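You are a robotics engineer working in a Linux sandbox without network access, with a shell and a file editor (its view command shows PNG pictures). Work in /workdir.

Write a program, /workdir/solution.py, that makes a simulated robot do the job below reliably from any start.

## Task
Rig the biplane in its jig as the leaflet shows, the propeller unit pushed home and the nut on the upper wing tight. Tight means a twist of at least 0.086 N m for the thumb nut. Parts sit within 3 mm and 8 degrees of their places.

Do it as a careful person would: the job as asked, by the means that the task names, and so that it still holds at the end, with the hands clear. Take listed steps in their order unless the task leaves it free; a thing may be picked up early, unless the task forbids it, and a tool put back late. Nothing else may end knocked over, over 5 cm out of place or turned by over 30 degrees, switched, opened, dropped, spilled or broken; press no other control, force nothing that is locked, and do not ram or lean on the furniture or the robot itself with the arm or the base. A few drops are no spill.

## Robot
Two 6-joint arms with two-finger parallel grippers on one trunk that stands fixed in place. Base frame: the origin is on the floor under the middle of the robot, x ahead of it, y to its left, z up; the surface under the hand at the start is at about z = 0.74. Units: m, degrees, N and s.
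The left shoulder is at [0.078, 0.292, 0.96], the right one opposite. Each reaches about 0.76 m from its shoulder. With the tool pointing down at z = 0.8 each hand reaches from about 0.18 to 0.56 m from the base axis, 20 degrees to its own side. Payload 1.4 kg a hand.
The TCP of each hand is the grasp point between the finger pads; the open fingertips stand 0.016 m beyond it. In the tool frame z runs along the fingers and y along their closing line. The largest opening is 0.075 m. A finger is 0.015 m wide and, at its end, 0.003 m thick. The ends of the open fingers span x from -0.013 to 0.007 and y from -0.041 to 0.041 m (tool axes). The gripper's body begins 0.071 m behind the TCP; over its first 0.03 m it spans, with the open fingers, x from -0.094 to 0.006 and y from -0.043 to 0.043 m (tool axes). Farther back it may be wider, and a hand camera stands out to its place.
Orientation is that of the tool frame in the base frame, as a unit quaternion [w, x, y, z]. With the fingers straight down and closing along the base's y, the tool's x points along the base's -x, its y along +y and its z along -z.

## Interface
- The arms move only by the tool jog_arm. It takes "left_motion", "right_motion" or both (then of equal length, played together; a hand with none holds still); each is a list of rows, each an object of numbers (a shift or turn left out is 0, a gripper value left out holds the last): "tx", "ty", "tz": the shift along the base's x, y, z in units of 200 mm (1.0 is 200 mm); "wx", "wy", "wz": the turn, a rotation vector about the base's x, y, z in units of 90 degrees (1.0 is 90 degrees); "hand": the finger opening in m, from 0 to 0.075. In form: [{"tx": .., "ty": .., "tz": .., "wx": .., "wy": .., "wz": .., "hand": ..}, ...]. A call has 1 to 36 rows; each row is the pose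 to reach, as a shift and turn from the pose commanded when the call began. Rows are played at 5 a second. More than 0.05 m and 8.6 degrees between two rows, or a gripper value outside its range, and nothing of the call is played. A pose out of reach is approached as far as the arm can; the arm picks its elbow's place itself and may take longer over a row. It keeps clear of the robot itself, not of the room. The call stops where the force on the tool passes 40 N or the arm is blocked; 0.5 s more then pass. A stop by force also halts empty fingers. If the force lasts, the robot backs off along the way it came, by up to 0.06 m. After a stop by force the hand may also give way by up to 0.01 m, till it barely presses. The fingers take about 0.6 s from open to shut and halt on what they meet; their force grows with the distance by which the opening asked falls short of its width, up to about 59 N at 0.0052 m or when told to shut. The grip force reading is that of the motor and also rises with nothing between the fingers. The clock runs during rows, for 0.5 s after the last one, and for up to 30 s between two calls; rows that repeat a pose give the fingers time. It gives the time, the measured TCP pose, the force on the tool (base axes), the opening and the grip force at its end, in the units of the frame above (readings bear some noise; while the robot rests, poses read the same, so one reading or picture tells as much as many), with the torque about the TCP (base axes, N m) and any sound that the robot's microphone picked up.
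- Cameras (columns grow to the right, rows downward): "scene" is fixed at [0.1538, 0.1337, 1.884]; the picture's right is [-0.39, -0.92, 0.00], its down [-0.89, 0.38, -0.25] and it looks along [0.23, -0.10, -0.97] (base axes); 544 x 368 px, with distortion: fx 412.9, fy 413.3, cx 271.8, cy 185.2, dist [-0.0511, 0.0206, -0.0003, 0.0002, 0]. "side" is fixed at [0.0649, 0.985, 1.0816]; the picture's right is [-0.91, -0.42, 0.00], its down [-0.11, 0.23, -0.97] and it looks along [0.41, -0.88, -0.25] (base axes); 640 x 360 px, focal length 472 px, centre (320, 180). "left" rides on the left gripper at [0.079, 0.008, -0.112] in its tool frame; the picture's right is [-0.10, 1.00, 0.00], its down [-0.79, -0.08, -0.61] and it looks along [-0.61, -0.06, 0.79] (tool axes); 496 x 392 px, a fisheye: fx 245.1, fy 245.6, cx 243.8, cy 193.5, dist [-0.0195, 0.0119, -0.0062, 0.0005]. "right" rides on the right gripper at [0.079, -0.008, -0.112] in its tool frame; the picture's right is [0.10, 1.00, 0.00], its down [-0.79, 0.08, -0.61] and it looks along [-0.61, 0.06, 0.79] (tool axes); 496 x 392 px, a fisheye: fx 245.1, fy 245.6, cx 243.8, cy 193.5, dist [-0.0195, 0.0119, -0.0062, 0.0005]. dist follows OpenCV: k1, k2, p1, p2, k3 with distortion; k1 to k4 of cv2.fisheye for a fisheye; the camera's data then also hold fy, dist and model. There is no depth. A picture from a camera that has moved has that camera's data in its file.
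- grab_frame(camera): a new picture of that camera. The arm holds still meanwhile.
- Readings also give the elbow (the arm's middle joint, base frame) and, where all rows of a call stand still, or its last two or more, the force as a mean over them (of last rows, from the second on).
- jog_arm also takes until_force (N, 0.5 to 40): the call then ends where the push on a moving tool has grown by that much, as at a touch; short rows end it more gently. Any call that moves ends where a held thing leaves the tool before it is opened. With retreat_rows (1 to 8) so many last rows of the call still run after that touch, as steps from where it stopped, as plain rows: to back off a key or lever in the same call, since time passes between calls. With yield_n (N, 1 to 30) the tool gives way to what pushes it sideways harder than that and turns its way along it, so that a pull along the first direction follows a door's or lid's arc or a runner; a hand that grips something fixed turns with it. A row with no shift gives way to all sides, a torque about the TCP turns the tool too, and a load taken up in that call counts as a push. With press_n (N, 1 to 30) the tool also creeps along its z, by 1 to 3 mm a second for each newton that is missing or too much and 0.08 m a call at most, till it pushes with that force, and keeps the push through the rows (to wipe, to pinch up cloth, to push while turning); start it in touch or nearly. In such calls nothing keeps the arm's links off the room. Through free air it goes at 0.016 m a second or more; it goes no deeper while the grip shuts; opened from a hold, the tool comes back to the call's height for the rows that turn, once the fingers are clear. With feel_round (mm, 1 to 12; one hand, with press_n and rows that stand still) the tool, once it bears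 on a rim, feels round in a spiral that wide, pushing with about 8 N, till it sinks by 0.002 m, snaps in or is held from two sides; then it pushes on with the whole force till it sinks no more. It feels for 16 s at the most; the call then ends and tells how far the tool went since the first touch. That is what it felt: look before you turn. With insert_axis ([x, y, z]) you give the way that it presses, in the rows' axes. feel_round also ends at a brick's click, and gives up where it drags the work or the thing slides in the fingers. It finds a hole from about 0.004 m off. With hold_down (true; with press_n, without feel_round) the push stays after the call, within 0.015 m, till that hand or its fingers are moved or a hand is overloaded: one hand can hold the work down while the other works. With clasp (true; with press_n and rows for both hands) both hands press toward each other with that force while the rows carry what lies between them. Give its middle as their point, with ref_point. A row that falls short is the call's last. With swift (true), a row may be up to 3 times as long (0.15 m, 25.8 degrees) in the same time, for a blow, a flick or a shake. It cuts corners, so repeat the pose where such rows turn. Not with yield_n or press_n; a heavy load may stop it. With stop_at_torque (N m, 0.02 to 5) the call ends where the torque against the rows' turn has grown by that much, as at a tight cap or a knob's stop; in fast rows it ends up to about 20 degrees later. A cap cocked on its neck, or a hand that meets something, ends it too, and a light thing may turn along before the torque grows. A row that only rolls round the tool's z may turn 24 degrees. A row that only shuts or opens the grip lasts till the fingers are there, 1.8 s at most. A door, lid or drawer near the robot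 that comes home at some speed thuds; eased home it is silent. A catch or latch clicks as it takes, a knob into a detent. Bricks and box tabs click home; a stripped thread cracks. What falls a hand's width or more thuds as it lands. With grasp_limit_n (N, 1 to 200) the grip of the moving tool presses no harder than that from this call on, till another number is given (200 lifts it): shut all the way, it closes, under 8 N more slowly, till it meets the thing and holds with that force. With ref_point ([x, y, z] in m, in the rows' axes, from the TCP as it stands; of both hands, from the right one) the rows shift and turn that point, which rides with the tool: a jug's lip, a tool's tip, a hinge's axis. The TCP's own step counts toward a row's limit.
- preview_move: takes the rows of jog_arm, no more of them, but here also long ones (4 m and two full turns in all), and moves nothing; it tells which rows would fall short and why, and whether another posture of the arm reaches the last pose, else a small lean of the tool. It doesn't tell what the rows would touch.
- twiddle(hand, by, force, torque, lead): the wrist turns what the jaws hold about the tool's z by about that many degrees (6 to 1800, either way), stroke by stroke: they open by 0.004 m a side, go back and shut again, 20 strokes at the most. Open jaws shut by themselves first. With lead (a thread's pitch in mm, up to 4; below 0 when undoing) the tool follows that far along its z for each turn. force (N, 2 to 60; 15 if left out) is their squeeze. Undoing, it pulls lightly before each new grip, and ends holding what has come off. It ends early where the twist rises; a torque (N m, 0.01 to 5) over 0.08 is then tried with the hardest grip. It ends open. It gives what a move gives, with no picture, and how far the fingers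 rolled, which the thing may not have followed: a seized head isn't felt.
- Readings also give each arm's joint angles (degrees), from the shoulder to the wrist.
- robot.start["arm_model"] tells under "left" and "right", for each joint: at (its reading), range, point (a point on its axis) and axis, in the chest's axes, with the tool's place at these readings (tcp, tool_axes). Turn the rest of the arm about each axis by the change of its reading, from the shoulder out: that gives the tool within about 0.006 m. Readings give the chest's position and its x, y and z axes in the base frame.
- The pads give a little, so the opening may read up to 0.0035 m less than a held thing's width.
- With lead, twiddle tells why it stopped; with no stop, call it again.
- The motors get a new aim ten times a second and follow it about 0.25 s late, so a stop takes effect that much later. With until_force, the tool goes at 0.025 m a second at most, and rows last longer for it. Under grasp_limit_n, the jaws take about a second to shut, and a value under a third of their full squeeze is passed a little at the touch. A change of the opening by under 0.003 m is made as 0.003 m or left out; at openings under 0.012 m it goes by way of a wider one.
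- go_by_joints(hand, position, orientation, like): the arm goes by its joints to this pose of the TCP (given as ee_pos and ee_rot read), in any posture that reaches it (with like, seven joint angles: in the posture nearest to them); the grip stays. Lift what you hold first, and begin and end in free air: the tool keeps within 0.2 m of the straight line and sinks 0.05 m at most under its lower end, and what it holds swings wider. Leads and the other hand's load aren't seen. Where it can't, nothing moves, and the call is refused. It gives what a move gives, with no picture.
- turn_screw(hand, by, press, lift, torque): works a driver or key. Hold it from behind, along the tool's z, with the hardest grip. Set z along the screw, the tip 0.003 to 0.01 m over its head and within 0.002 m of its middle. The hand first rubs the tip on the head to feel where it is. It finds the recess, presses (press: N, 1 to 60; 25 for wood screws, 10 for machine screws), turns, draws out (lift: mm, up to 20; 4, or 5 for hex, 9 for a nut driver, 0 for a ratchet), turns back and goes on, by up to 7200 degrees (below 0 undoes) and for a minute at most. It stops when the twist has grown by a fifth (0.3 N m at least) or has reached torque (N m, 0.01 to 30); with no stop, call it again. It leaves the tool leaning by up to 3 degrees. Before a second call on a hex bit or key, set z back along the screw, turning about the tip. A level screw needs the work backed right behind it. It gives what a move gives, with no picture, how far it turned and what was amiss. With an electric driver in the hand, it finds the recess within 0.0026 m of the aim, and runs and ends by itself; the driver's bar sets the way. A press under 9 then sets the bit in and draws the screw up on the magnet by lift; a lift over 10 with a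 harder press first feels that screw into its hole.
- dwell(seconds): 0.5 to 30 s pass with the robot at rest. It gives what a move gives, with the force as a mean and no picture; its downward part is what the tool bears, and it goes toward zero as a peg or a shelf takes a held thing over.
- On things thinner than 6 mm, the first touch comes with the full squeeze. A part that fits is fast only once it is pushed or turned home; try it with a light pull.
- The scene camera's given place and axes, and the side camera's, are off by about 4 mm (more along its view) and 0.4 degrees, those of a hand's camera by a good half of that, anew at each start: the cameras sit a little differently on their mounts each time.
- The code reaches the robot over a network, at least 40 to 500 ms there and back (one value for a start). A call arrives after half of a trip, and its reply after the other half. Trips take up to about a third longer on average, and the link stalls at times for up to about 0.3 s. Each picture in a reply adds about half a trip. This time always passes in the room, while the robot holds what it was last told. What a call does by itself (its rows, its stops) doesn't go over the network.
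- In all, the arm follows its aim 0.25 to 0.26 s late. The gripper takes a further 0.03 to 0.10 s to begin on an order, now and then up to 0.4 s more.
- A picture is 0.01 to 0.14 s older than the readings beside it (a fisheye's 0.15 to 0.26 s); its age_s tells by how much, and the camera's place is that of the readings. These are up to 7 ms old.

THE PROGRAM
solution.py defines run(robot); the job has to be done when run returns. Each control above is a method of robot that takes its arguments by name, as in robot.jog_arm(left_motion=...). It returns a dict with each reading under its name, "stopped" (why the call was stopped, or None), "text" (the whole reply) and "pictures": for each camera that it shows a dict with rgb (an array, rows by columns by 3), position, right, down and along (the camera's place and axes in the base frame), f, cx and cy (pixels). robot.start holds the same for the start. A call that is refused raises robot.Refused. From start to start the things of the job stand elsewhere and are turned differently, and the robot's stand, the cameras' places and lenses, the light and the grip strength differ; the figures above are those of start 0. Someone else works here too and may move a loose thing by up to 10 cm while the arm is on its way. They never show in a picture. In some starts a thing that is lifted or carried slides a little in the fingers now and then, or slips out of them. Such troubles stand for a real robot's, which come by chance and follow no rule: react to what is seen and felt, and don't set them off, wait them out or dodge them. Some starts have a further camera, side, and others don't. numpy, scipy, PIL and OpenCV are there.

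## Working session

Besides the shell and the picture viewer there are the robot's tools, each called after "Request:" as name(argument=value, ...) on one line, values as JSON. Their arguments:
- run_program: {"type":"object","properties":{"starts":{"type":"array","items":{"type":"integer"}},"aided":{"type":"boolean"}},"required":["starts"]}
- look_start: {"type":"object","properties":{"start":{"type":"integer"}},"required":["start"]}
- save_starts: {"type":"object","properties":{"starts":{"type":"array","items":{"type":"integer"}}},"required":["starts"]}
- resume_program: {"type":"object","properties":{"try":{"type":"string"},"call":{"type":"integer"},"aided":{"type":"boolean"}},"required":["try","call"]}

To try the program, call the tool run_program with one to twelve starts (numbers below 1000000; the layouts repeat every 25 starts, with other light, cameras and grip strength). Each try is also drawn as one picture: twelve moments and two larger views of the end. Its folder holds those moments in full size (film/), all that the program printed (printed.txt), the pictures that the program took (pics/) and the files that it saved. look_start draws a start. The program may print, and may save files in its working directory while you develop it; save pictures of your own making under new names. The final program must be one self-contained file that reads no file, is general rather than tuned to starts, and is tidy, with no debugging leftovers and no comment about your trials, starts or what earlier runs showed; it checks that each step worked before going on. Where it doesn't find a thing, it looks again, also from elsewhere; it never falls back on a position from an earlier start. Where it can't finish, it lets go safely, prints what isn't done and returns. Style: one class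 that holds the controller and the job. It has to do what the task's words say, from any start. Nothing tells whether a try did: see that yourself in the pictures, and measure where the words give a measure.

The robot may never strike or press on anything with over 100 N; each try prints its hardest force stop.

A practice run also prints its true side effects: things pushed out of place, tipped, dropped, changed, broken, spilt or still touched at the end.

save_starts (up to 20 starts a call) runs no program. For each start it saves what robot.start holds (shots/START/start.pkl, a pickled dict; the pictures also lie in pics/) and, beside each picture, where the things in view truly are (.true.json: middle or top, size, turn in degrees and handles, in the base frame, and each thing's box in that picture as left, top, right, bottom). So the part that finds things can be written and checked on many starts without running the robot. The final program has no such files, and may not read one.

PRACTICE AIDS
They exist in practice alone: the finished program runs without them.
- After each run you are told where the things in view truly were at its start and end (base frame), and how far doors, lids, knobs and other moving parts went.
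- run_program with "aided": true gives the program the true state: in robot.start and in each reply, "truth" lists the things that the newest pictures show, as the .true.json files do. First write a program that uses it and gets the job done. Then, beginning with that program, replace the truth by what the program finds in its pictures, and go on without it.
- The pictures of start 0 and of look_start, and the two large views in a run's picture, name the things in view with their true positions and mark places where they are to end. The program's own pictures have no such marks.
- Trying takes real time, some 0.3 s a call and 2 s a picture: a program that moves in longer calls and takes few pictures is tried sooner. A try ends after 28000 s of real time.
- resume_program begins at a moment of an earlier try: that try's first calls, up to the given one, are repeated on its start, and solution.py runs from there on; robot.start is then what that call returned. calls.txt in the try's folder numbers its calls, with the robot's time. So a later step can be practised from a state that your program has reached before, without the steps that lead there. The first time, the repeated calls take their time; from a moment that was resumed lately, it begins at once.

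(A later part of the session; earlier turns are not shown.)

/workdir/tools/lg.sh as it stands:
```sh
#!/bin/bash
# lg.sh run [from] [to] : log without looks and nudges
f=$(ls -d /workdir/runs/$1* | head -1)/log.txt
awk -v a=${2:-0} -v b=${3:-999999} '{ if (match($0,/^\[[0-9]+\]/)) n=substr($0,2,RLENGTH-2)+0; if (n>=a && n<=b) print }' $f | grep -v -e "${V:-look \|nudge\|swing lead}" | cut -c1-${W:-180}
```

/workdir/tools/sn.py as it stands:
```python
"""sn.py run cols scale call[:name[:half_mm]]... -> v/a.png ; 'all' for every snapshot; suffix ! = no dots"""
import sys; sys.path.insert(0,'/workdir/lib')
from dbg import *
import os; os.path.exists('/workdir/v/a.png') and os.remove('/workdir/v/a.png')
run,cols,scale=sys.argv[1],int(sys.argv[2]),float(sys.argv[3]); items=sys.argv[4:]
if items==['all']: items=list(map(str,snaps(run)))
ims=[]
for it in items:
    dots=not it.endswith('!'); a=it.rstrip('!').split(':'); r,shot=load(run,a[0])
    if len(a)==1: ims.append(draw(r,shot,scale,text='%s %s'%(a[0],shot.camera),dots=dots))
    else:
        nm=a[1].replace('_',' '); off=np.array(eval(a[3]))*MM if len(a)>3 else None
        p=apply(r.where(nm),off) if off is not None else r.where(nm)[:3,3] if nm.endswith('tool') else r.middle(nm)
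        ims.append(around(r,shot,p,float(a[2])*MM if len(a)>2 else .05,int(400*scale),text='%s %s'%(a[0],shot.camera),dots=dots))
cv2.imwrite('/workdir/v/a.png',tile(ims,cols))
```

View /workdir/v/a.png

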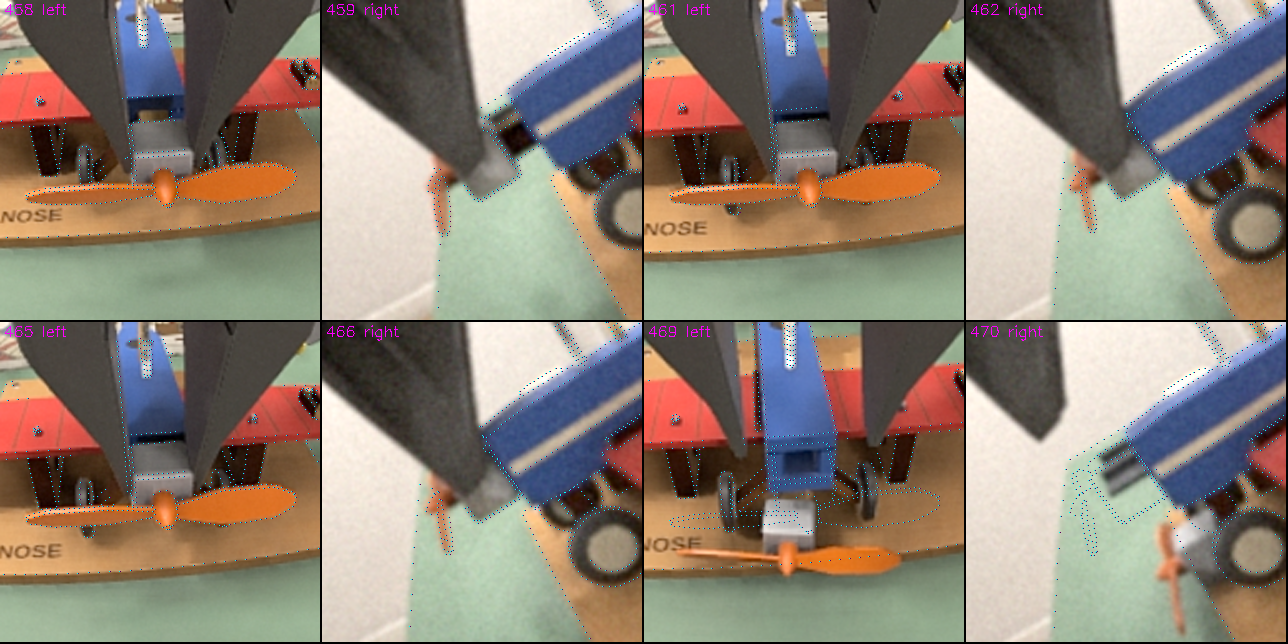

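```bash
cd /workdir; for r in runs/043_* runs/045_*; do echo "== $r"; awk '/plan propeller .* seat/{p=$0} /take propeller True/{t=$0} /MARK ready propeller/{f=1; print p; print t} f&&/swung|shaken|lowered|confirm propeller|ABORT|pressed|TROUBLE|reseat fuselage/{print} /MARK fitted propeller|MARK trouble/{f=0}' $r/log.txt | sed -E 's/ doubt.*//; s/ +/ /g; s/gaps \[ ?([^ ]+) ([^ ]+) ([^ ]+) [^]]*\]/\1 \2 \3/; s/width.*off plan//' | cut -c1-100 | awk '/reseat/{printf " {%s}", $8; next} {printf "\n%s", $0}'; echo; done | grep -v '^$' | cut -c1-130 | head -190
```

```text
== runs/043_start200
[393] take propeller True  [-0.13 -0.1 -0.11 0.28 0.08 -0.03]
[426] swung -12.53 0.14 0.61 rot [0.46 0.55 0.33] {-0.23} {0.41}
[430] shaken -3.45 -0.16 -0.68 rot [ 0.51 -3.52 0.21] {-0.16}
[434] confirm propeller -3.35 0.2 -0.32 rot [-0.01 -5.5 -0.57]
== runs/043_start201
[392] take propeller True  [ 1.07 -0.47 0.99 0.9 -0.47 0.52]
[426] swung -12.05 -0.45 0.04 rot [-0.03 -0.8 -0.41] {4.18} {1.5}
[430] shaken -5.23 -0.14 -1.07 rot [ 0.35 -4.49 0.77] {0.58}
[434] confirm propeller -6.58 0.23 0.17 rot [-0.29 -8.79 0.25]
== runs/043_start208
[370] take propeller True  [-0.5 0.51 0.37 -0.61 0.44 -0.55]
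[397] swung -13.11 0.84 0.84 rot [0.93 0.43 0.29]
[401] shaken -13.27 1.6 1.37 rot [0.8 0.05 0.75]
[422] swung -12.29 -0.21 0.29 rot [ 0.4 -0.17 -0.39] {-0.23} {-0.22}
[426] shaken -4.56 -0.36 -0.4 rot [ 0.6 -3.6 -0.36] {0.62}
[430] confirm propeller -4.15 -0.27 -0.55 rot [-0.14 -6.68 -0.05]
[450] pressed -78.73 6.3 -50.38 rot [-173.82 18.21 3.89]
== runs/043_start209
[422] take propeller True  [ 0.4 0.02 0.21 -0.8 -0.19 -0.22]
[443] swung -11.47 0.78 0.89 rot [ 0.49 -0.55 -0.32]
[446] lowered -1.11 0.82 -0.24 rot [ 0.12 -0.12 0.29]
[450] confirm propeller -1.59 0.24 -1.56 rot [-0.05 -3.3 -0.01]
== runs/043_start210
[443] take propeller True  [-0.16 -0.07 -1.46 -0.28 0.25 -0.14]
[467] swung -11.76 -1.4 -0.2 rot [ 0.19 -0.49 -0.52]
[470] lowered -1.25 -0.77 -0.96 rot [-0.07 -0.26 -0.36]
[474] confirm propeller -1.65 -0.41 -1.36 rot [-0.07 -3.84 -0.7 ]
== runs/043_start212
== runs/043_start213
== runs/043_start215
== runs/043_start216
== runs/043_start217
[424] take propeller True  [-0.56 0.43 -0.65 -0.24 0.42 -0.18]
[450] swung -13.8 1.37 1.11 rot [0.53 0.39 0.26]
[454] shaken -13.83 1.09 1.21 rot [0.18 0.19 0.74]
[485] swung -13.85 0.42 1.11 rot [0.97 0.89 0.43]
[489] shaken -13.88 0.45 1.27 rot [0.77 0.67 0.75]
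[527] swung -14.06 0.99 0.84 rot [1.43 1.66 0.43]
[531] shaken -13.83 0.84 1.08 rot [1.2 1.43 0.6 ]
[554] swung -13.81 1.41 0.61 rot [ 0.34 0.08 -0.39]
[558] shaken -13.84 1.07 0.77 rot [ 0.01 -0.11 0.15]
[578] swung -11.36 1.22 0.81 rot [ 0.32 -1.1 -0.33]
[581] lowered -1.71 -0.05 -0.73 rot [-0.18 -0.05 0.18]
[585] confirm propeller -1.89 -0.04 -1.51 rot [-0.28 -3.55 0.16]
[607] pressed -1.79 0.24 -1.17 rot [-0.29 -1.7 -0.18]
== runs/043_start219
[326] take propeller True  [ 1.29 0.4 0.11 0.58 -0.97 1.13]
[359] swung -12.74 0.03 0.58 rot [-0.16 -0.38 0.22] {0.25} {0.35}
[363] shaken -6.73 0.45 -0.6 rot [ 0.02 -3.11 0.15] {0.16}
[367] confirm propeller -7.08 0.19 -0.03 rot [-0.27 -9.06 -1.27]
== runs/043_start220
[437] take propeller True  [ 0.97 0.56 -6.14 0.53 -1.76 -0.02]
[458] swung -13.15 -0.29 0.68 rot [-0.31 -0.24 -0.07]
[462] shaken -13.2 -0.27 0.97 rot [-0.77 -0.52 0.33]
[484] swung -10.8 0.22 0.6 rot [-0.31 -1.33 -1.06]
[487] lowered -1.33 0.44 -1.34 rot [-0.3 -0.1 0.09]
[491] confirm propeller -1.86 0.43 -1.56 rot [-0.15 -2.37 -0.33]
== runs/045_start302
[332] plan propeller right seat 2.7 lean 30 30 at [-13.11 0. 4.06] 3.4s
[343] take propeller True  [ 1.2 -0.43 1. -0.32 1.03 2.34]
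[370] swung -12.25 -0.21 0.03 rot [-0.07 -0.88 -0.52] {4.96} {0.44}
[375] shaken -5.79 0.45 -0.29 rot [-0.26 -5.42 0.01] {0.73} {0.41}
[379] shaken -5.88 -0.2 -0.66 rot [-0.77 -6.54 -0.17] {0.42} {-0.26}
[382] lowered -9.38 0.12 -1.02 rot [0.08 0.61 0.34] {0.99}
[385] lowered -10.45 -1.17 -2.35 rot [-1.84 0.59 0.08]
[386] TROUBLE the propeller didn't go in
[332] plan propeller right seat 2.7 lean 30 30 at [-13.11 0. 4.06] 3.4s
[343] take propeller True  [ 1.2 -0.43 1. -0.32 1.03 2.34]
[411] swung -11.54 -1.39 0.62 rot [ 0.24 -0.72 -0.64]
[414] lowered -0.4 -0.24 -0.73 rot [ 0.16 -0.05 -0.06]
[418] confirm propeller -0.78 0.06 -1.53 rot [-0.13 -1.72 1.17]
== runs/045_start303
[372] plan propeller right seat 2.9 lean 31 31 at [-11.54 0. 5.36] 3.5s
[382] take propeller True  [ 0.85 0.72 -0.93 0.02 -0.34 0.44]
[413] swung -12.09 0.42 0.21 rot [ 0.18 -0.81 -1.12]
[416] lowered -2.88 -0.19 -0.26 rot [-0.25 0.02 -0.11]
[420] confirm propeller -3.27 -0.01 -1.58 rot [-0.12 -3.8 -0.16]
== runs/045_start305
[306] plan propeller right seat 2.7 lean 21 23 at [-11.83 0. 5.68] 3.9s
[322] take propeller True  [ 0.99 -0.57 -6.48 -1.43 -8.7 -0.59]
[354] swung -10.58 -0.57 -0.58 rot [-0.06 -0.76 -0.04]
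[357] lowered 0.39 0.33 -0.53 rot [-0.04 -0.3 0.49]
[361] confirm propeller -1.25 0.25 -1.45 rot [-0.12 -3.79 0.52]
== runs/045_start307
[470] plan propeller left seat 2.9 lean 20 23 at [-11.69 0. 6. ] 3.4s
[481] take propeller True  [-0.26 0.72 0.04 -2.74 1.36 0.64]
[561] swung -13.48 -1.1 0.74 rot [-0.28 0.2 -0.17]
[565] shaken -4.86 -0.94 2.13 rot [-0.96 -1.09 0.9 ]
[618] swung -11.29 -0.02 0.37 rot [-0.2 -0.37 0.76]
[621] lowered 0.37 0.26 -0.8 rot [ 0.11 -0.3 0.21]
[625] confirm propeller -0.71 0.29 -1.26 rot [-0.25 -2.69 0.49]
== runs/045_start311
[376] plan propeller right seat 2.9 lean 41 34 at [-12.77 0. 5.3 ] 3.3s
[386] take propeller True  [-1.14 -0.12 -0.09 -0.43 0.31 1.11]
[418] swung -13.24 -0.09 0.25 rot [ 0.34 -0.08 -0.23] {0.9} {3.68}
[422] shaken -5.52 -0.67 -1.01 rot [ 0.67 -3.8 0.1 ] {1.} {0.93}
[426] shaken -4.06 -0.08 -0.51 rot [-0.99 -5.33 -0.66] {0.96} {-0.22}
[429] lowered -5.26 1.6 -0.6 rot [-2.19 1.17 0.47] {0.5} {0.67}
[433] confirm propeller -4.38 0.26 -0.95 rot [-0.75 -4.45 0.2 ] {0.59} {0.56} {0.55}
== runs/045_start314
[381] plan propeller right seat 2.6 lean 28 27 at [-12.56 0. 5.15] 2.9s
[391] take propeller True  [ 0.36 0.34 0.41 1.15 1.17 -0.16]
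[415] swung -12.05 -1.02 -0.11 rot [ 0.96 0.15 -0.36] {-0.97} {4.15}
[419] shaken -1.74 -1.37 -0.81 rot [-0.19 -4.14 -0.88] {0.25}
[422] lowered -2. -0.32 -0.89 rot [0.2 0.06 0.13]
[426] confirm propeller -2.56 -0.28 -1.67 rot [-0.1 -3.27 0.34]
== runs/045_start318
[423] plan propeller left seat 3.1 lean 17 18 at [-14. 0. 5.63] 3.6s
[433] take propeller True  [-2.86 0.91 -0.32 -0.73 0.2 -0.56] {2.9}
[459] swung -11.63 0.47 -0.71 rot [ 0.6 -1.6 -0.15]
[462] lowered -0.45 1.58 -1.65 rot [ 0.39 -0.37 -0.02]
[466] shaken -0.14 0.92 -1.22 rot [ 0.13 -0.37 -0.04]
[470] confirm propeller -0.11 0.8 -0.86 rot [ 0.08 -0.18 -0.07]
[479] TROUBLE the propeller isn't home
== runs/045_start321
[380] plan propeller right seat 2.8 lean 30 30 at [-12. 0. 5.58] 2.9s
[392] take propeller True  [ 0.29 -0.35 -0.28 0.63 -0.84 -0.03]
[414] swung -12.32 0.52 0.57 rot [ 0.08 -0.55 -0.05] {0.48} {0.53}
[418] shaken -4.91 0.01 -0.54 rot [-0.01 -5.27 0.45] {0.4} {-2.24}
[422] shaken 1.11 3.73 1.69 rot [ 0.44 -5.29 -0.79] {-0.74} {-0.14}
[425] lowered 0.37 0.76 -0.74 rot [1.05 0.36 0.41] {0.45} {0.65}
[428] lowered -5.19 -0.42 -1.66 rot [-0.26 3.24 0.85] {0.46} {5.73}
[432] confirm propeller -5.95 -1.32 -3.7 rot [ 0.47 -1. 0.36] {0.34} {0.31}
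[441] TROUBLE the propeller isn't home
== runs/045_start324
== runs/045_start325
[378] plan propeller right seat 2.8 lean 26 25 at [-12.43 0. 5.25] 3.2s
[389] take propeller True  [ 0.92 0.89 -0.82 -1.72 0.39 0.12]
[491] swung -13.49 -0.59 0.6 rot [0.71 0.93 0.29]
[495] shaken -13.3 -0.8 1.11 rot [0.32 0.57 0.67]
[526] swung -13.5 0.29 0.66 rot [ 0.65 -0.13 0.46]
[530] shaken -13.38 0.02 0.91 rot [ 0.36 -0.35 0.82]
[603] swung -11.42 -0.03 0.39 rot [ 0.24 -0.22 -0.36]
[606] lowered -0.32 0.19 -0.15 rot [ 0.19 -0.01 -0.05]
[610] confirm propeller -1.84 -0.09 -1.2 rot [-0.5 -4.12 -0.93]
== runs/045_start341
[328] plan propeller right seat 2.8 lean 31 30 at [-11.8 0. 5.73] 3.1s
[338] take propeller True  [2.03 0.99 0.45 0.96 0.57 3.31]
[364] swung -11.27 -0.71 0.26 rot [ 0.31 -0.55 -1.06]
[367] lowered -0.92 -0.31 -1.02 rot [-0.03 0.01 -0.18]
[371] confirm propeller -1.36 -0.24 -1.91 rot [ 0.33 -1.6 -0.56]
[391] pressed -1.55 0.58 -1.23 rot [ 0.05 -1.84 0.1 ]
== runs/045_start345
[468] plan propeller right seat 2.8 lean 29 30 at [-11.71 0. 5.3 ] 3.8s
[480] take propeller True  [ 0.25 -0.63 -1.57 -0.41 -1.81 1.02]
[518] swung -13.41 -0.59 0.87 rot [0.3 0.25 0.01]
[522] shaken -13.53 -0.7 0.99 rot [-0.08 0.01 0.73]
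[538] swung -10.55 0.18 0.53 rot [ 0.05 -0.77 -0.35]
[541] lowered -0.75 0.3 -0.69 rot [-0.18 -0.27 0.33]
[545] confirm propeller -1.15 -0.06 -1.34 rot [-0.1 -3.44 0.3 ]
```

```bash
cd /workdir; W=170 tools/lg.sh 045_start311 430 515; echo; W=170 tools/lg.sh 045_start324 273 376
```

```text
[432] refit fuselage 0.35 -> 0.45 [-0.63 -0.22  0.65 -1.27  2.62  0.55]
[432] reseat fuselage 0.45 0.45 [ 2.19  0.5   6.19  2.36 -0.89  4.51]
[433] reseat fuselage 0.58 0.58 [ 3.35  0.67  4.79  3.71 -0.09  0.87]
[433]     confirm propeller gaps [-4.38  0.26 -0.95 -4.42  0.26 -1.11] rot [-0.75 -4.45  0.2 ] doubt 0.63
[437] press left 2 [0.04 0.02 0.  ] [-58.09  45.92  -7.42  58.76  17.84  30.95]
[438] reseat fuselage 0.61 0.61 [ 3.31  0.59  4.85  3.67 -0.04  0.99]
[439] settle left True [-0.2   0.29 -0.75  0.01  0.03  0.14] in 1
[440] reseat fuselage 0.61 0.61 [ 3.28  0.56  4.89  3.64 -0.04  1.03]
[442] settle left True [ 0.18  0.13  0.26  0.16 -0.45  0.43] in 2
[451] reseat fuselage 0.40 0.40 [ 3.23  0.55  5.09  3.58 -0.03  1.24]
[451] inspect propeller True [-51.97   1.34  66.34  -0.23   0.87  -0.22] doubt 0.9
[451] MARK fitted propeller clock 1012.2 cpu 148 19:08:37
[456] reseat fuselage 0.48 0.48 [ 3.38  0.51  4.99  3.74 -0.04  1.16]
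[456] inspect pylon True [ 254.56 -265.13   -0.29  -43.35    0.16    0.57] doubt 0.4
[456] plan pylon right seat 2.8 lean 53 52 at [ 0.   -1.1  17.73] 3.1s
[459] refit fuselage 0.34 -> 0.58 [ 2.31 -1.81  0.01  1.17 -0.2   1.88]
[459] reseat fuselage 0.58 0.58 [ 5.85 -2.11  4.91  6.16  0.06  1.39]
[460] settle right True [-0.88  1.17  0.04  0.34  0.04  0.07] in 1
[461] reseat fuselage 0.40 0.40 [ 5.5  -1.15  4.88  5.81  0.79  1.45]
[462] settle right True [ 0.12  0.39 -0.27  0.16 -0.06  0.34] in 1
[463] reseat fuselage 0.34 0.34 [ 5.53 -2.27  4.7   5.77  1.45  1.4 ]
[466] reseat fuselage 0.49 0.49 [ 5.72 -3.    4.55  5.89  1.82  1.4 ]
[466] take pylon True width 33.4 force 29.3 off plan [ 1.09 -0.13 -0.27 -0.65 -0.33 -0.05]
[468] reseat fuselage 0.65 0.65 [ 6.45 -0.41  4.92  6.79  0.04  1.45]
[470] reseat fuselage 0.74 0.74 [ 6.61 -0.4   4.93  6.94 -0.17  1.49]
[471] reseat fuselage 0.71 0.71 [ 6.68 -0.04  4.7   7.   -0.28  1.44]
[471] MARK ready pylon clock 1067.5 cpu 157 19:09:37
[472] reseat fuselage 0.73 0.73 [ 6.69 -0.06  4.72  7.01 -0.28  1.47]
[473] reseat fuselage 0.70 0.70 [ 6.7  -0.01  4.67  7.01 -0.34  1.46]
[473]     ABORT level 0 belied 0 0 gaps [-3.83 -2.42 45.39 -3.83 -2.41 45.15] rot [-0.6   0.78  0.05] doubt 0.32
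[475] reseat fuselage 0.71 0.71 [ 6.72 -0.04  4.68  7.03 -0.35  1.5 ]
[476] reseat fuselage 0.70 0.70 [ 6.73 -0.01  4.65  7.04 -0.37  1.5 ]
[476] refit pylon 0.47 -> 0.72 [-0.19  0.06 -0.59 -2.14  0.28  0.24]
[476]     ABORT level 0 belied 0 0 gaps [-3.96  0.9  43.37 -3.96  1.25 43.2 ] rot [-1.3   0.52  1.12] doubt 0.78
[478] reseat fuselage 0.70 0.70 [ 6.73 -0.02  4.68  7.04 -0.36  1.55]
[479] reseat fuselage 0.71 0.71 [ 6.73  0.02  4.66  7.04 -0.39  1.55]
[479]     ABORT level 0 belied 0 0 gaps [-1.14 -0.76 41.02 -1.15 -0.57 40.99] rot [0.23 0.1  0.61] doubt 0.36
[481] reseat fuselage 0.70 0.70 [ 6.73  0.    4.67  7.03 -0.39  1.56]
[482] reseat fuselage 0.70 0.70 [ 6.75  0.04  4.65  7.05 -0.41  1.55]
[482]     ABORT level 0 belied 0 0 gaps [-2.14 -1.36 41.02 -2.14 -1.2  40.94] rot [0.22 0.27 0.52] doubt 0.32
[484] reseat fuselage 0.69 0.69 [ 6.76  0.04  4.67  7.06 -0.41  1.56]
[485] reseat fuselage 0.71 0.71 [ 6.76  0.07  4.65  7.07 -0.43  1.56]
[485]     ABORT level 0 belied 0 0 gaps [-1.97 -1.29 41.23 -1.97 -1.13 41.16] rot [0.23 0.22 0.51] doubt 0.29
[487] reseat fuselage 0.69 0.69 [ 6.76  0.06  4.66  7.07 -0.44  1.57]
[488] reseat fuselage 0.71 0.71 [ 6.77  0.08  4.63  7.07 -0.45  1.56]
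[488]     ABORT level 0 belied 0 0 gaps [-2.15 -1.06 41.69 -2.16 -0.87 41.61] rot [0.27 0.28 0.62] doubt 0.28
[489] TROUBLE the pylon didn't go in
[489] MARK trouble clock 1092.7 cpu 162 19:10:15
[493] reseat fuselage 0.74 0.74 [ 6.78  0.1   4.64  7.08 -0.43  1.56]
[496] reseat fuselage 0.66 0.66 [ 6.78  0.12  4.7   7.08 -0.41  1.59]
[496]     confirm propeller gaps [-0.81  0.33 -0.88 -0.83  0.33 -0.87] rot [ 0.04 -2.48  0.1 ] doubt 0.29
[496]     confirm fin gaps [ 0.27 -0.04 -0.39  0.26  0.   -0.64] rot [-0.14  1.17  0.21] doubt 0.22
[496]     confirm fuselage gaps [ 6.78  0.12  4.7   7.08 -0.41  1.59] rot [ 0.04  2.06 -0.35] doubt 0.26
[500] reseat fuselage 0.55 0.55 [ 6.77  0.17  4.71  7.07 -0.4   1.61]
[500] inspect fuselage True [ 7.3   0.46 52.57 -0.43  2.21 -0.06] doubt 0.2
[500]     DISPLACED fuselage gaps [ 6.77  0.17  4.71  7.07 -0.4   1.61] rot [ 0.03  2.06 -0.37] doubt 0.26
[500]     confirm lower wing gaps [ 0.29  0.47  0.13  0.4   0.47 -0.04] rot [-0.09  0.15 -0.06] doubt 0.27
[502] reseat tailplane 0.86 0.86 [ 7.76 -0.58  0.19  7.74 -0.93 -0.83]
[502] reseat fin 0.80 0.80 [ 7.63 -0.74 -0.35  7.61 -0.76 -1.04]
[502] reseat propeller 0.72 0.72 [6.58 0.72 4.84 6.65 0.72 4.83]
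[502] inspect fuselage True [ 7.28  0.57 52.97 -0.33  2.22 -0.04] doubt 0.5
[502] plan fuselage left seat 0.3 lean 5 7 at [-0.14  0.   18.85] 1.5s
[505] reseat tailplane 0.64 0.64 [ 7.79 -0.67 -0.03  7.77 -1.03 -1.08]
[505] reseat propeller 0.62 0.62 [6.68 0.71 4.77 6.75 0.71 4.79]
[506] settle left True [ 0.3  -0.66  0.21  0.11 -0.01  0.22] in 1
[507] reseat tailplane 0.71 0.71 [ 7.81 -0.7  -0.14  7.78 -1.07 -1.2 ]
[507] reseat propeller 0.62 0.62 [6.74 0.72 4.76 6.82 0.72 4.77]
[510] settle left True [ 0.5   0.08  0.99 -0.38 -0.   -0.27] in 3
[511] reseat propeller 0.65 0.65 [6.79 0.75 4.72 6.87 0.75 4.73]
[514] refit lower wing 0.19 -> 0.61 [ 2.57 -0.72  4.65  0.05 12.62 -0.69]
[514] reseat lower wing 0.61 0.61 [ 2.58 -0.1   7.61  3.82 -0.1   7.53]
[514] reseat propeller 0.68 0.68 [-5.12  0.22 17.16 -5.72  0.2  17.39]
[514] take fuselage True width 25.4 force 28.9 off plan [ 0.44  1.56  1.46 -0.62  1.93  3.06]
[514] TROUBLE there is no way to the seat of the fuselage
[514] MARK trouble clock 1175.2 cpu 171 19:11:59

[273]     confirm fuselage gaps [ 0.36 -0.46  0.2   0.4  -0.31 -0.15] rot [0.01 0.23 0.1 ] doubt 0.36
[273] MARK fitted fuselage clock 496.2 cpu 91 18:59:54
[278] inspect tailplane True [ 91.57 304.8   14.84   0.15  -0.03   0.17] doubt 0.4
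[278] plan tailplane left hand 7.2 lean 10 10 at [0.   9.79 1.5 ] 6.8s
[287] settle left True [-0.78 -0.09  1.21 -0.36  0.06  0.08] in 5
[294] settle left False [ 0.06 -0.39 -1.52 -0.23 -0.05 -0.75] in 6
[298] take tailplane True width 37.1 force 28.8 off plan [ 0.35 -0.57 -1.97 -0.1   0.17 -0.79]
[298] plan tailplane right hand 6.5 lean 89 90 at [  6.01 -36.78   1.5 ] 3.3s
[305] settle right True [-0.93  0.31 -1.26  0.09  0.12  0.06] in 1
[308] settle right True [-0.03  0.86  0.73  0.15  0.05  0.21] in 2
[314] take tailplane True width 2.3 force 30.6 off plan [ 0.29  0.55  0.43 -0.23  0.43  0.09]
[314] plan tailplane left seat 4.2 lean 99 89 at [ 0.16 35.85  1.5 ] 3.2s
[323] take tailplane False width 20.3 force 0.1 off plan [  1.55 -56.87  -5.94   0.38   0.59   0.2 ]
[323] plan tailplane left seat 4.3 lean 84 89 at [ 2.15 42.24  1.5 ] 3.1s
[331] take tailplane False width 20.3 force 0.1 off plan [ 10.88 -57.53  -6.08  -0.4   -0.73  -0.  ]
[331] plan tailplane left seat 4.4 lean 80 89 at [-1.77 40.64  1.5 ] 3.1s
[338] take tailplane False width 20.3 force 0.0 off plan [  2.81 -54.94 -18.87   0.16   0.63   0.02]
[338] plan tailplane left seat 4.7 lean 74 89 at [ 0.68 40.76  1.5 ] 3.0s
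[345] take tailplane False width 20.3 force 0.1 off plan [  7.91 -54.61 -25.58   0.17   0.4    0.22]
[345] plan tailplane left seat 4.5 lean 71 89 at [-1.55 40.94  1.5 ] 3.4s
[352] take tailplane False width 20.3 force 0.0 off plan [ 32.2  -41.37 -28.71   0.11  -0.11  -0.18]
[352] plan tailplane left seat 4.3 lean 61 89 at [ 1.66 41.67  1.5 ] 3.0s
[360] take tailplane False width 20.3 force 0.1 off plan [ 19.8  -49.39 -27.53   0.15   0.4    0.21]
[360] plan tailplane left seat 4.2 lean 66 89 at [ 1.1 39.9  1.5] 2.9s
[368] take tailplane False width 20.3 force 0.1 off plan [ 20.35 -49.57 -21.49  -0.41  -0.47   0.15]
[368] plan tailplane left seat 4.6 lean 66 89 at [-0.44 38.24  1.5 ] 3.2s
[375] take tailplane False width 20.3 force 0.0 off plan [ 21.03 -50.4  -26.84   0.15   0.28   0.06]
[375] TROUBLE the tailplane couldn't be gripped
[375] MARK trouble clock 839.1 cpu 141 19:05:59
```

```bash
cd /workdir; cat src/f_move.py
```

```text
    # ---- moving

    def terrain(self, *without, extra=()):
        """The height map of the room, the fixtures and the parts that lie still."""
        bodies = [(build(room()), pose())]
        if "bench" in self.present:
            (x0, y0, _), (x1, _, _) = self.shapes["bench"].corners.min(0) / MM, self.shapes["bench"].corners.max(0) / MM
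            beyond = [box(x1 + 20, x1 + 300, -900, 900, 0, 900, "grey"), box(x0 - 100, x1, y0 - 600, y0 - 25, 0, 30, "grey"),
                      box(x1 - 190, x1, y0 - 600, y0 - 50, 0, 300, "grey")]
            bodies.append((build(beyond), self.where("bench")))
        bodies += [(self.shapes[name], self.where(name)) for name in self.present if name not in self.riders(*without, *filter(None, self.held()))]
        return height_map(bodies + list(extra))

    def skins(self, hand, frames, width, load=True):
        """The skin points of an arm at many postures, piece by piece, the coarsest first, with their spacing."""
        for piece in sorted(self.pieces, key=lambda piece: -piece.shape.spacing):
            yield piece, frames[..., piece.link, :, :] @ pose(np.multiply.outer(piece.jaw * width / 2, Y))
        name = self.arms[hand].load
        if name and load:
            yield Bag(link=6, jaw=0, shape=self.shapes[name]), frames[..., 6, :, :] @ inverse(self.where(hand + " tool")) @ self.where(name)

    def fits(self, hand, q, terrain, margin, width=None, load=True, floor=None):
        """Which postures keep a margin from the terrain to the sides and, unless given a floor margin, below."""
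        width = self.arms[hand].width if width is None else width
        good = joint_room(q) > 0
        index = np.flatnonzero(good)
        frames, alive = self.frames(hand, q[index]), np.ones(len(index), bool)
        for piece, places in self.skins(hand, frames, np.broadcast_to(width, len(q))[index], load):
            if piece.link > 1 and alive.any():
                spacing, points = piece.shape.spacing, apply(places[alive], piece.shape.skin)
                below = (margin if floor is None else floor) + 0.25 * max(spacing - 5 * MM, 0)
                alive[alive] = (points[..., 2] - height_at(terrain, points, margin + 0.45 * spacing)).min(1) > below
        good[index] = alive
        return good

    def apart(self, hand, q, gap=0.025, other_q=None, width=None):
        """Which postures keep a gap from the other arm."""
        other, good = OTHER[hand], np.ones(len(q), bool)
        skins = self.skins(other, self.frames(other, other_q), np.array(self.arms[other].width))
        tree = cKDTree(np.vstack([apply(place, piece.shape.skin) for piece, place in skins]))
        for piece, places in self.skins(hand, self.frames(hand, q), np.full(len(q), self.arms[hand].width if width is None else width)):
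            shape, need = piece.shape, gap + 0.3 * piece.shape.spacing
            close = np.flatnonzero(good & (tree.query(apply(places, shape.middle))[0] < shape.radius + need))
            if len(close):
                points = apply(places[close], shape.skin[::max(1, int((0.012 / shape.spacing)**2))])
                good[close] = tree.query(points, distance_upper_bound=need)[0].min(1) >= need
        return good

    def send(self, hand, targets, opening=None, **options):
        """Plays commanded joint angles as rows.  Gives whether all were played."""
        arm, tools = self.arms[hand], []
        arm.opening = arm.opening if opening is None else opening
        for target in np.clip(targets, JOINT_LOW - 2.5 * DEG, JOINT_HIGH + 2.5 * DEG):
            ends = links(arm.base, np.array([tools[-1] if tools else arm.command, target]))[:, 6]
            step = difference(*ends)
            count = int(max(norm(step[:3]) / 0.046, norm(step[3:]) / (8 * DEG))) + 1
            tools += list(np.linspace(tools[-1] if tools else arm.command, target, count + 1)[1:])
        for first in range(0, len(tools), 36):
            batch = np.array(tools[first:first + 36])
            origin, rows = links(arm.base, arm.command)[6], []
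            for tool in links(arm.base, batch)[:, 6]:
                row = difference(tool, origin) / six(200, 90)
                rows.append(dict(zip(("tx", "ty", "tz", "wx", "wy", "wz"), map(float, row)), hand=float(arm.opening)))
            reply = self.robot.jog_arm(**{hand + "_motion": rows}, **options)
            self.note(reply)
            arm.command = batch[-1]
            halted = reply["stopped"] or "out of reach" in reply["text"]
            if halted:
                self.resume(hand, arm.q)
            self.check_loads()
            if halted:
                return False
        return True

    def check_loads(self):
        """Notices when jaws have lost their part, and expects that to lie below them."""
        for arm in self.arms.values():
            if arm.load and arm.width < 0.6 * arm.grip.width:
                name, place = arm.load, pose(-self.clearance(arm.load) * Z) @ self.where(arm.load)
                arm.load = None
                self.put(name, place, six(3, 7))
                self.unsure.add(name)
                raise RuntimeError(f"the {name} slipped out of the fingers")

    def clearance(self, name):
        """How far a part in a hand is above what lies below it."""
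        points = apply(self.where(name), self.shapes[name].skin)
        return max((points[:, 2] - np.maximum(height_at(self.terrain(), points), TABLE)).min(), 0)

    def resume(self, hand, q):
        """Goes to a posture by an absolute order, so that the commanded pose is known again."""
        arm = self.arms[hand]
        tool = links(arm.base, q)[6]
        like = np.insert(q / DEG * JOINT_SIGNS[hand] + [0, 0, 90, 0, 90, 0], 2, 0)
        turn = np.roll(Rotation.from_matrix(tool[:3, :3]).as_quat(), 1)
        try:
            self.note(self.robot.go_by_joints(hand=hand, position=tool[:3, 3].tolist(), orientation=turn.tolist(), like=like.tolist()))
            arm.command = q
        except self.robot.Refused:
            arm.command = arm.q

    def glide(self, hand, path, pace=1.0, learn=True):
        """Goes through postures, leading each joint by its friction, and comes to rest without a push left."""
        arm = self.arms[hand]
        path = np.vstack([arm.q, path])
        tools = links(arm.base, path)[:, 6]
        lengths = [max(norm(step[:3]) / 0.036, norm(step[3:]) / (6 * DEG), np.abs(b - a).max() / (6 * DEG))
                   for step, a, b in zip(map(difference, tools[1:], tools[:-1]), path[:-1], path[1:])]
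        marks = np.r_[0, np.cumsum(lengths) + 1e-9 * np.arange(1, len(path))]
        count = int(1.35 * marks[-1] / pace) + 2
        times = np.linspace(0, 1, count + 1)
        times = marks[-1] * (times - 0.3 * np.sin(2 * np.pi * times) / np.pi)
        goals = np.stack([np.interp(times, marks, joint) for joint in path.T], 1)
        ahead = np.clip(np.diff(goals, axis=0) / np.diff(times)[:, None] * min(marks[-1], 1) / (0.3 * DEG), -1, 1)
        bias, band = self.friction(hand, goals[1:])
        rows = goals[1:] + bias + ahead * band
        done = self.send(hand, list(rows) + [rows[-1]] * 2 + [path[-1] + bias[-1]])
        if done and learn:
            self.learn_friction(hand, path[-1], ahead[-1] * (np.abs(path[-1] - path[-2]) > 1 * DEG))
        return done

    def learn_friction(self, hand, goal, ways):
        """Corrects the leads by how far the joints that ran these ways fell short of a goal."""
        arm = self.arms[hand]
        short = np.clip(goal - arm.q, -1 * DEG, 1 * DEG) * (np.abs(ways) > 0.99)
        arm.friction = np.clip(arm.friction + 0.12 * np.array([short, short * ways]), *FRICTION_RANGE)

    def learn_creep(self, hand, creep):
        """Shifts the middles of the dead bands against the creep of joints that were to stay still."""
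        arm = self.arms[hand]
        arm.friction[0] -= 0.7 * np.clip(creep - np.clip(creep, -0.15 * DEG, 0.15 * DEG), -0.5 * DEG, 0.5 * DEG)
        arm.friction = np.clip(arm.friction, *FRICTION_RANGE)
        arm.bias, arm.band = self.friction(hand, arm.q)

    def route_is_free(self, hand, path, terrain, margin, care):
        """Whether a path of postures is free, with a margin that narrows toward its two ends, the more with less care."""
        q = np.vstack([np.linspace(a, b, int(np.abs(b - a).max() / (1.2 * DEG)) + 2) for a, b in zip(path[:-1], path[1:])])
        tools = self.frames(hand, q)[:, 6]
        ends = np.min([norm(tools[:, :3, 3] - end[:3, 3]) + 0.05 * norm(rotvec(tools @ inverse(end))) for end in tools[[0, -1]]], 0)
        zones = np.digitize(ends, (0.008 / care, 0.022, 0.036, 0.052))
        margins = {4: (margin, 0.02), 3: (0.008, 0.016), 2: (0.005, 0.012), 1: (0.002, 0.012 * care)}
        return (all(self.fits(hand, q[zones == zone], terrain, side * care).all() for zone, (side, _) in margins.items())
                and all(self.apart(hand, q[zones == zone][::2], gap * care).all() for zone, (_, gap) in margins.items()))

    def set_jaws(self, hand, opening):
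        """Opens or shuts empty jaws, after drawing back to where they have room.  Gives whether that could be done."""
        arm, tool, terrain = self.arms[hand], self.where(hand + " tool"), self.terrain()
        if abs(opening - arm.opening) < 1 * MM:
            return True
        widths = np.linspace(arm.width, opening, 8)
        for up, back in ((0, 0), (0.02, 0.01), (0, 0.04), (0.05, 0.02), (0.03, 0.08), (0.1, 0.03)):
            q = np.tile(self.reach(hand, pose(up * Z) @ tool @ pose(-back * Z)), (8, 1))
            if self.fits(hand, q, terrain, 6 * MM, widths).all() and self.apart(hand, q, 0.012, width=widths).all():
                if up + back == 0 or self.travel(hand, q[0]):
                    return self.send(hand, [arm.command] * 3, opening)
        return self.park(hand) and self.send(hand, [arm.command] * 3, opening)

    def travel(self, hand, goal, opening=None):
        """Goes to a posture by a free way, with the jaws set first if an opening is given.  Gives whether it got there."""
        if opening is not None and not self.set_jaws(hand, opening):
            return False
        terrain = self.terrain()
        start, margin = self.arms[hand].q, 0.012 + min(2 * self.doubt(hand + " tool"), 0.03)
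        back, home = np.array([0, -1, 0.2, 0.8, 0, 0]), PARKED * [np.sign(self.arms[hand].base[1, 3]), 1, 1, 1, 1, 1]
        for care, attempt in itertools.product((1, 0.5), range(70)):
            vias = []
            if attempt:
                wild = min(attempt / 30, 1.5) * (attempt > 4)
                for end in (start, goal):
                    via = end + back * DEG * (5 * attempt if attempt <= 4 else self.rng.uniform(4, 30)) + self.rng.normal(size=6) * 8 * DEG * wild
                    vias.append(np.clip(via, JOINT_LOW + 0.02, JOINT_HIGH - 0.02))
                if attempt > 20 and attempt % 2:
                    vias.insert(1, np.r_[np.mean(vias, 0)[0], home[1:4], np.mean(vias, 0)[4:]] + self.rng.normal(size=6) * 8 * DEG)
            if self.route_is_free(hand, [start] + vias + [goal], terrain, margin, care):
                return self.glide(hand, vias + [goal])
        return False

    def park(self, hand):
        home = PARKED * [np.sign(self.arms[hand].base[1, 3]), 1, 1, 1, 1, 1]
        return norm(self.arms[hand].q - home) < 0.1 or self.travel(hand, home)

    def clear(self, hand):
        """Gets the other arm out of a hand's way, if need be after this one."""
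        return self.park(OTHER[hand]) or self.park(hand) and self.park(OTHER[hand])

    def viewpoints(self, hand, target, names, reference="jig", distances=(0.13, 0.22)):
        """Free postures for a hand's camera to look at a point, those first that would tell most about some things."""
        unknown = [] if "fuselage" in self.present else [(build([box(-150, 330, -460, 300, 0, 100, "grey")]), self.where("bench"))]
        n, arm, terrain = 2500, self.arms[hand], self.terrain(extra=unknown)
        offset = target - arm.base[:3, 3]
        turns = (turned(Z, np.arctan2(offset[1], offset[0])) @ turned(Y, self.rng.uniform(10, 120, n) * DEG)
                 @ turned(Z, self.rng.uniform(-70, 70, n) * DEG) @ turned(X, self.rng.uniform(-115, 115, n) * DEG) @ FLANGE)
        rays = unit(np.c_[self.rng.uniform(-0.45, 0.45, n), self.rng.uniform(-0.65, -0.15, n), np.ones(n)])
        local = apply(self.nodes[hand].anchor, rays * self.rng.uniform(*distances, n)[:, None])
        turns[:, :3, 3] = target - (turns[:, :3, :3] @ local[..., None])[..., 0]
        q = self.reach(hand, turns)
        q = q[joint_room(q) > 4 * DEG][:900]
        q = q[self.fits(hand, q, terrain, 0.014 + min(2 * self.doubt(hand + " tool"), 0.03))][:150]
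        q = q[self.apart(hand, q, 0.04)][:30]
        return q[np.argsort(self.doubts_from(hand, q, target, names, reference) * (1 + 0.04 * norm(q - arm.q)))]

    def doubts_from(self, hand, postures, target, names, reference):
        """The doubt about some things near a point that would be left after a look from each posture."""
        nearby = [name for name in self.present if name in names + [reference]
                  or name not in ("bench", "leaflet") and norm(self.middle(name) - target) < 0.2]
        arm, doubts = self.arms[hand], []
        here, state, covariance = arm.q, self.state, self.covariance
        for posture in postures:
            self.state, self.covariance, arm.q = state.copy(), covariance.copy(), here
            self.assume(hand, posture)
            learnt = self.forecast(hand, nearby)
            doubts.append(sum(self.doubt(name, reference, learnt) for name in names))
        self.state, self.covariance, arm.q = state, covariance, here
        return np.array(doubts)

    def forecast(self, camera, names):
        """The covariance that a picture of these things would leave."""
        edges = self.edges_of(camera, names, 10)
        if not len(edges.depth):
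            return self.covariance
        rows = self.edge_rows(camera, edges)[2]
        weighted = rows.T * np.minimum(edges.contrast / 0.5, 1)**2 / self.edge_noise(camera, edges)
        return np.linalg.solve(np.eye(len(self.state)) + self.covariance @ weighted @ rows, self.covariance)

    def view(self, hand, target, names, **options):
        """Brings a hand's camera to a good place for a look at a point.  Gives whether it got there."""
        if self.arms[hand].load is None:
            self.set_jaws(hand, OPEN)
        return any(self.travel(hand, q) for q in self.viewpoints(hand, target, names, **options)[:4])
```

```bash
cd /workdir; V=nudge W=200 tools/lg.sh 045_start324 308 331; python3 tools/sn.py 045_start324 3 0.9 313 314 320 322 328 330 2>&1 | tail -3; ls runs/045_start324/snaps | grep -E "^03[0-3]" | tr '\n' ' '
```

```text
[308] settle right True [-0.03  0.86  0.73  0.15  0.05  0.21] in 2
[309] look right q 0.70 jig 15/0.88 LW 22/0.56 UW 51/0.71 tai 26/0.45
[313] look left q 0.72 jig 24/0.75 LW 48/0.58 UW 57/0.71 fus 48/0.68 nut 11/0.74 tai 47/0.62
[314] look right q 0.69 jig 15/0.88 LW 22/0.57 UW 52/0.71 tai 25/0.49
[314] take tailplane True width 2.3 force 30.6 off plan [ 0.29  0.55  0.43 -0.23  0.43  0.09]
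[314] plan tailplane left seat 4.2 lean 99 89 at [ 0.16 35.85  1.5 ] 3.2s
[318] look right q 0.72 jig 46/0.76 LW 50/0.57 LS 27/0.67 pyl 26/0.65 nut 25/0.64 tai 31/0.61
[322] look left q 0.55 LS 8/0.55 RS 8/0.48 tai 16/0.11
[323] take tailplane False width 20.3 force 0.1 off plan [  1.55 -56.87  -5.94   0.38   0.59   0.2 ]
[323] plan tailplane left seat 4.3 lean 84 89 at [ 2.15 42.24  1.5 ] 3.1s
[327] look right q 0.65 jig 82/0.63 LW 59/0.54 fus 80/0.57 pyl 24/0.63 nut 20/0.78 tai 36/0.66
[330] look left q 0.68 fin 3/0.85 LS 9/0.56 RS 9/0.60 pro 4/0.52 tai 16/0.12
[331] take tailplane False width 20.3 force 0.1 off plan [ 10.88 -57.53  -6.08  -0.4   -0.73  -0.  ]
[331] plan tailplane left seat 4.4 lean 80 89 at [-1.77 40.64  1.5 ] 3.1s
    mem,shot=pickle.load(open(f'{run}/snaps/{int(call):04d}.pkl','rb')); vars(r).update(mem); r.covariance=r.covariance.astype(float); shot.image=shot.image.astype(np.float32)
                         ~~~~^^^^^^^^^^^^^^^^^^^^^^^^^^^^^^^^^^^^^^^^^
FileNotFoundError: [Errno 2] No such file or directory: '/workdir/runs/045_start324/snaps/0320.pkl'
0300.pkl 0304.pkl 0306.pkl 0309.pkl 0313.pkl 0314.pkl 0318.pkl 0322.pkl 0327.pkl 0330.pkl 0335.pkl 0337.pkl 
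```

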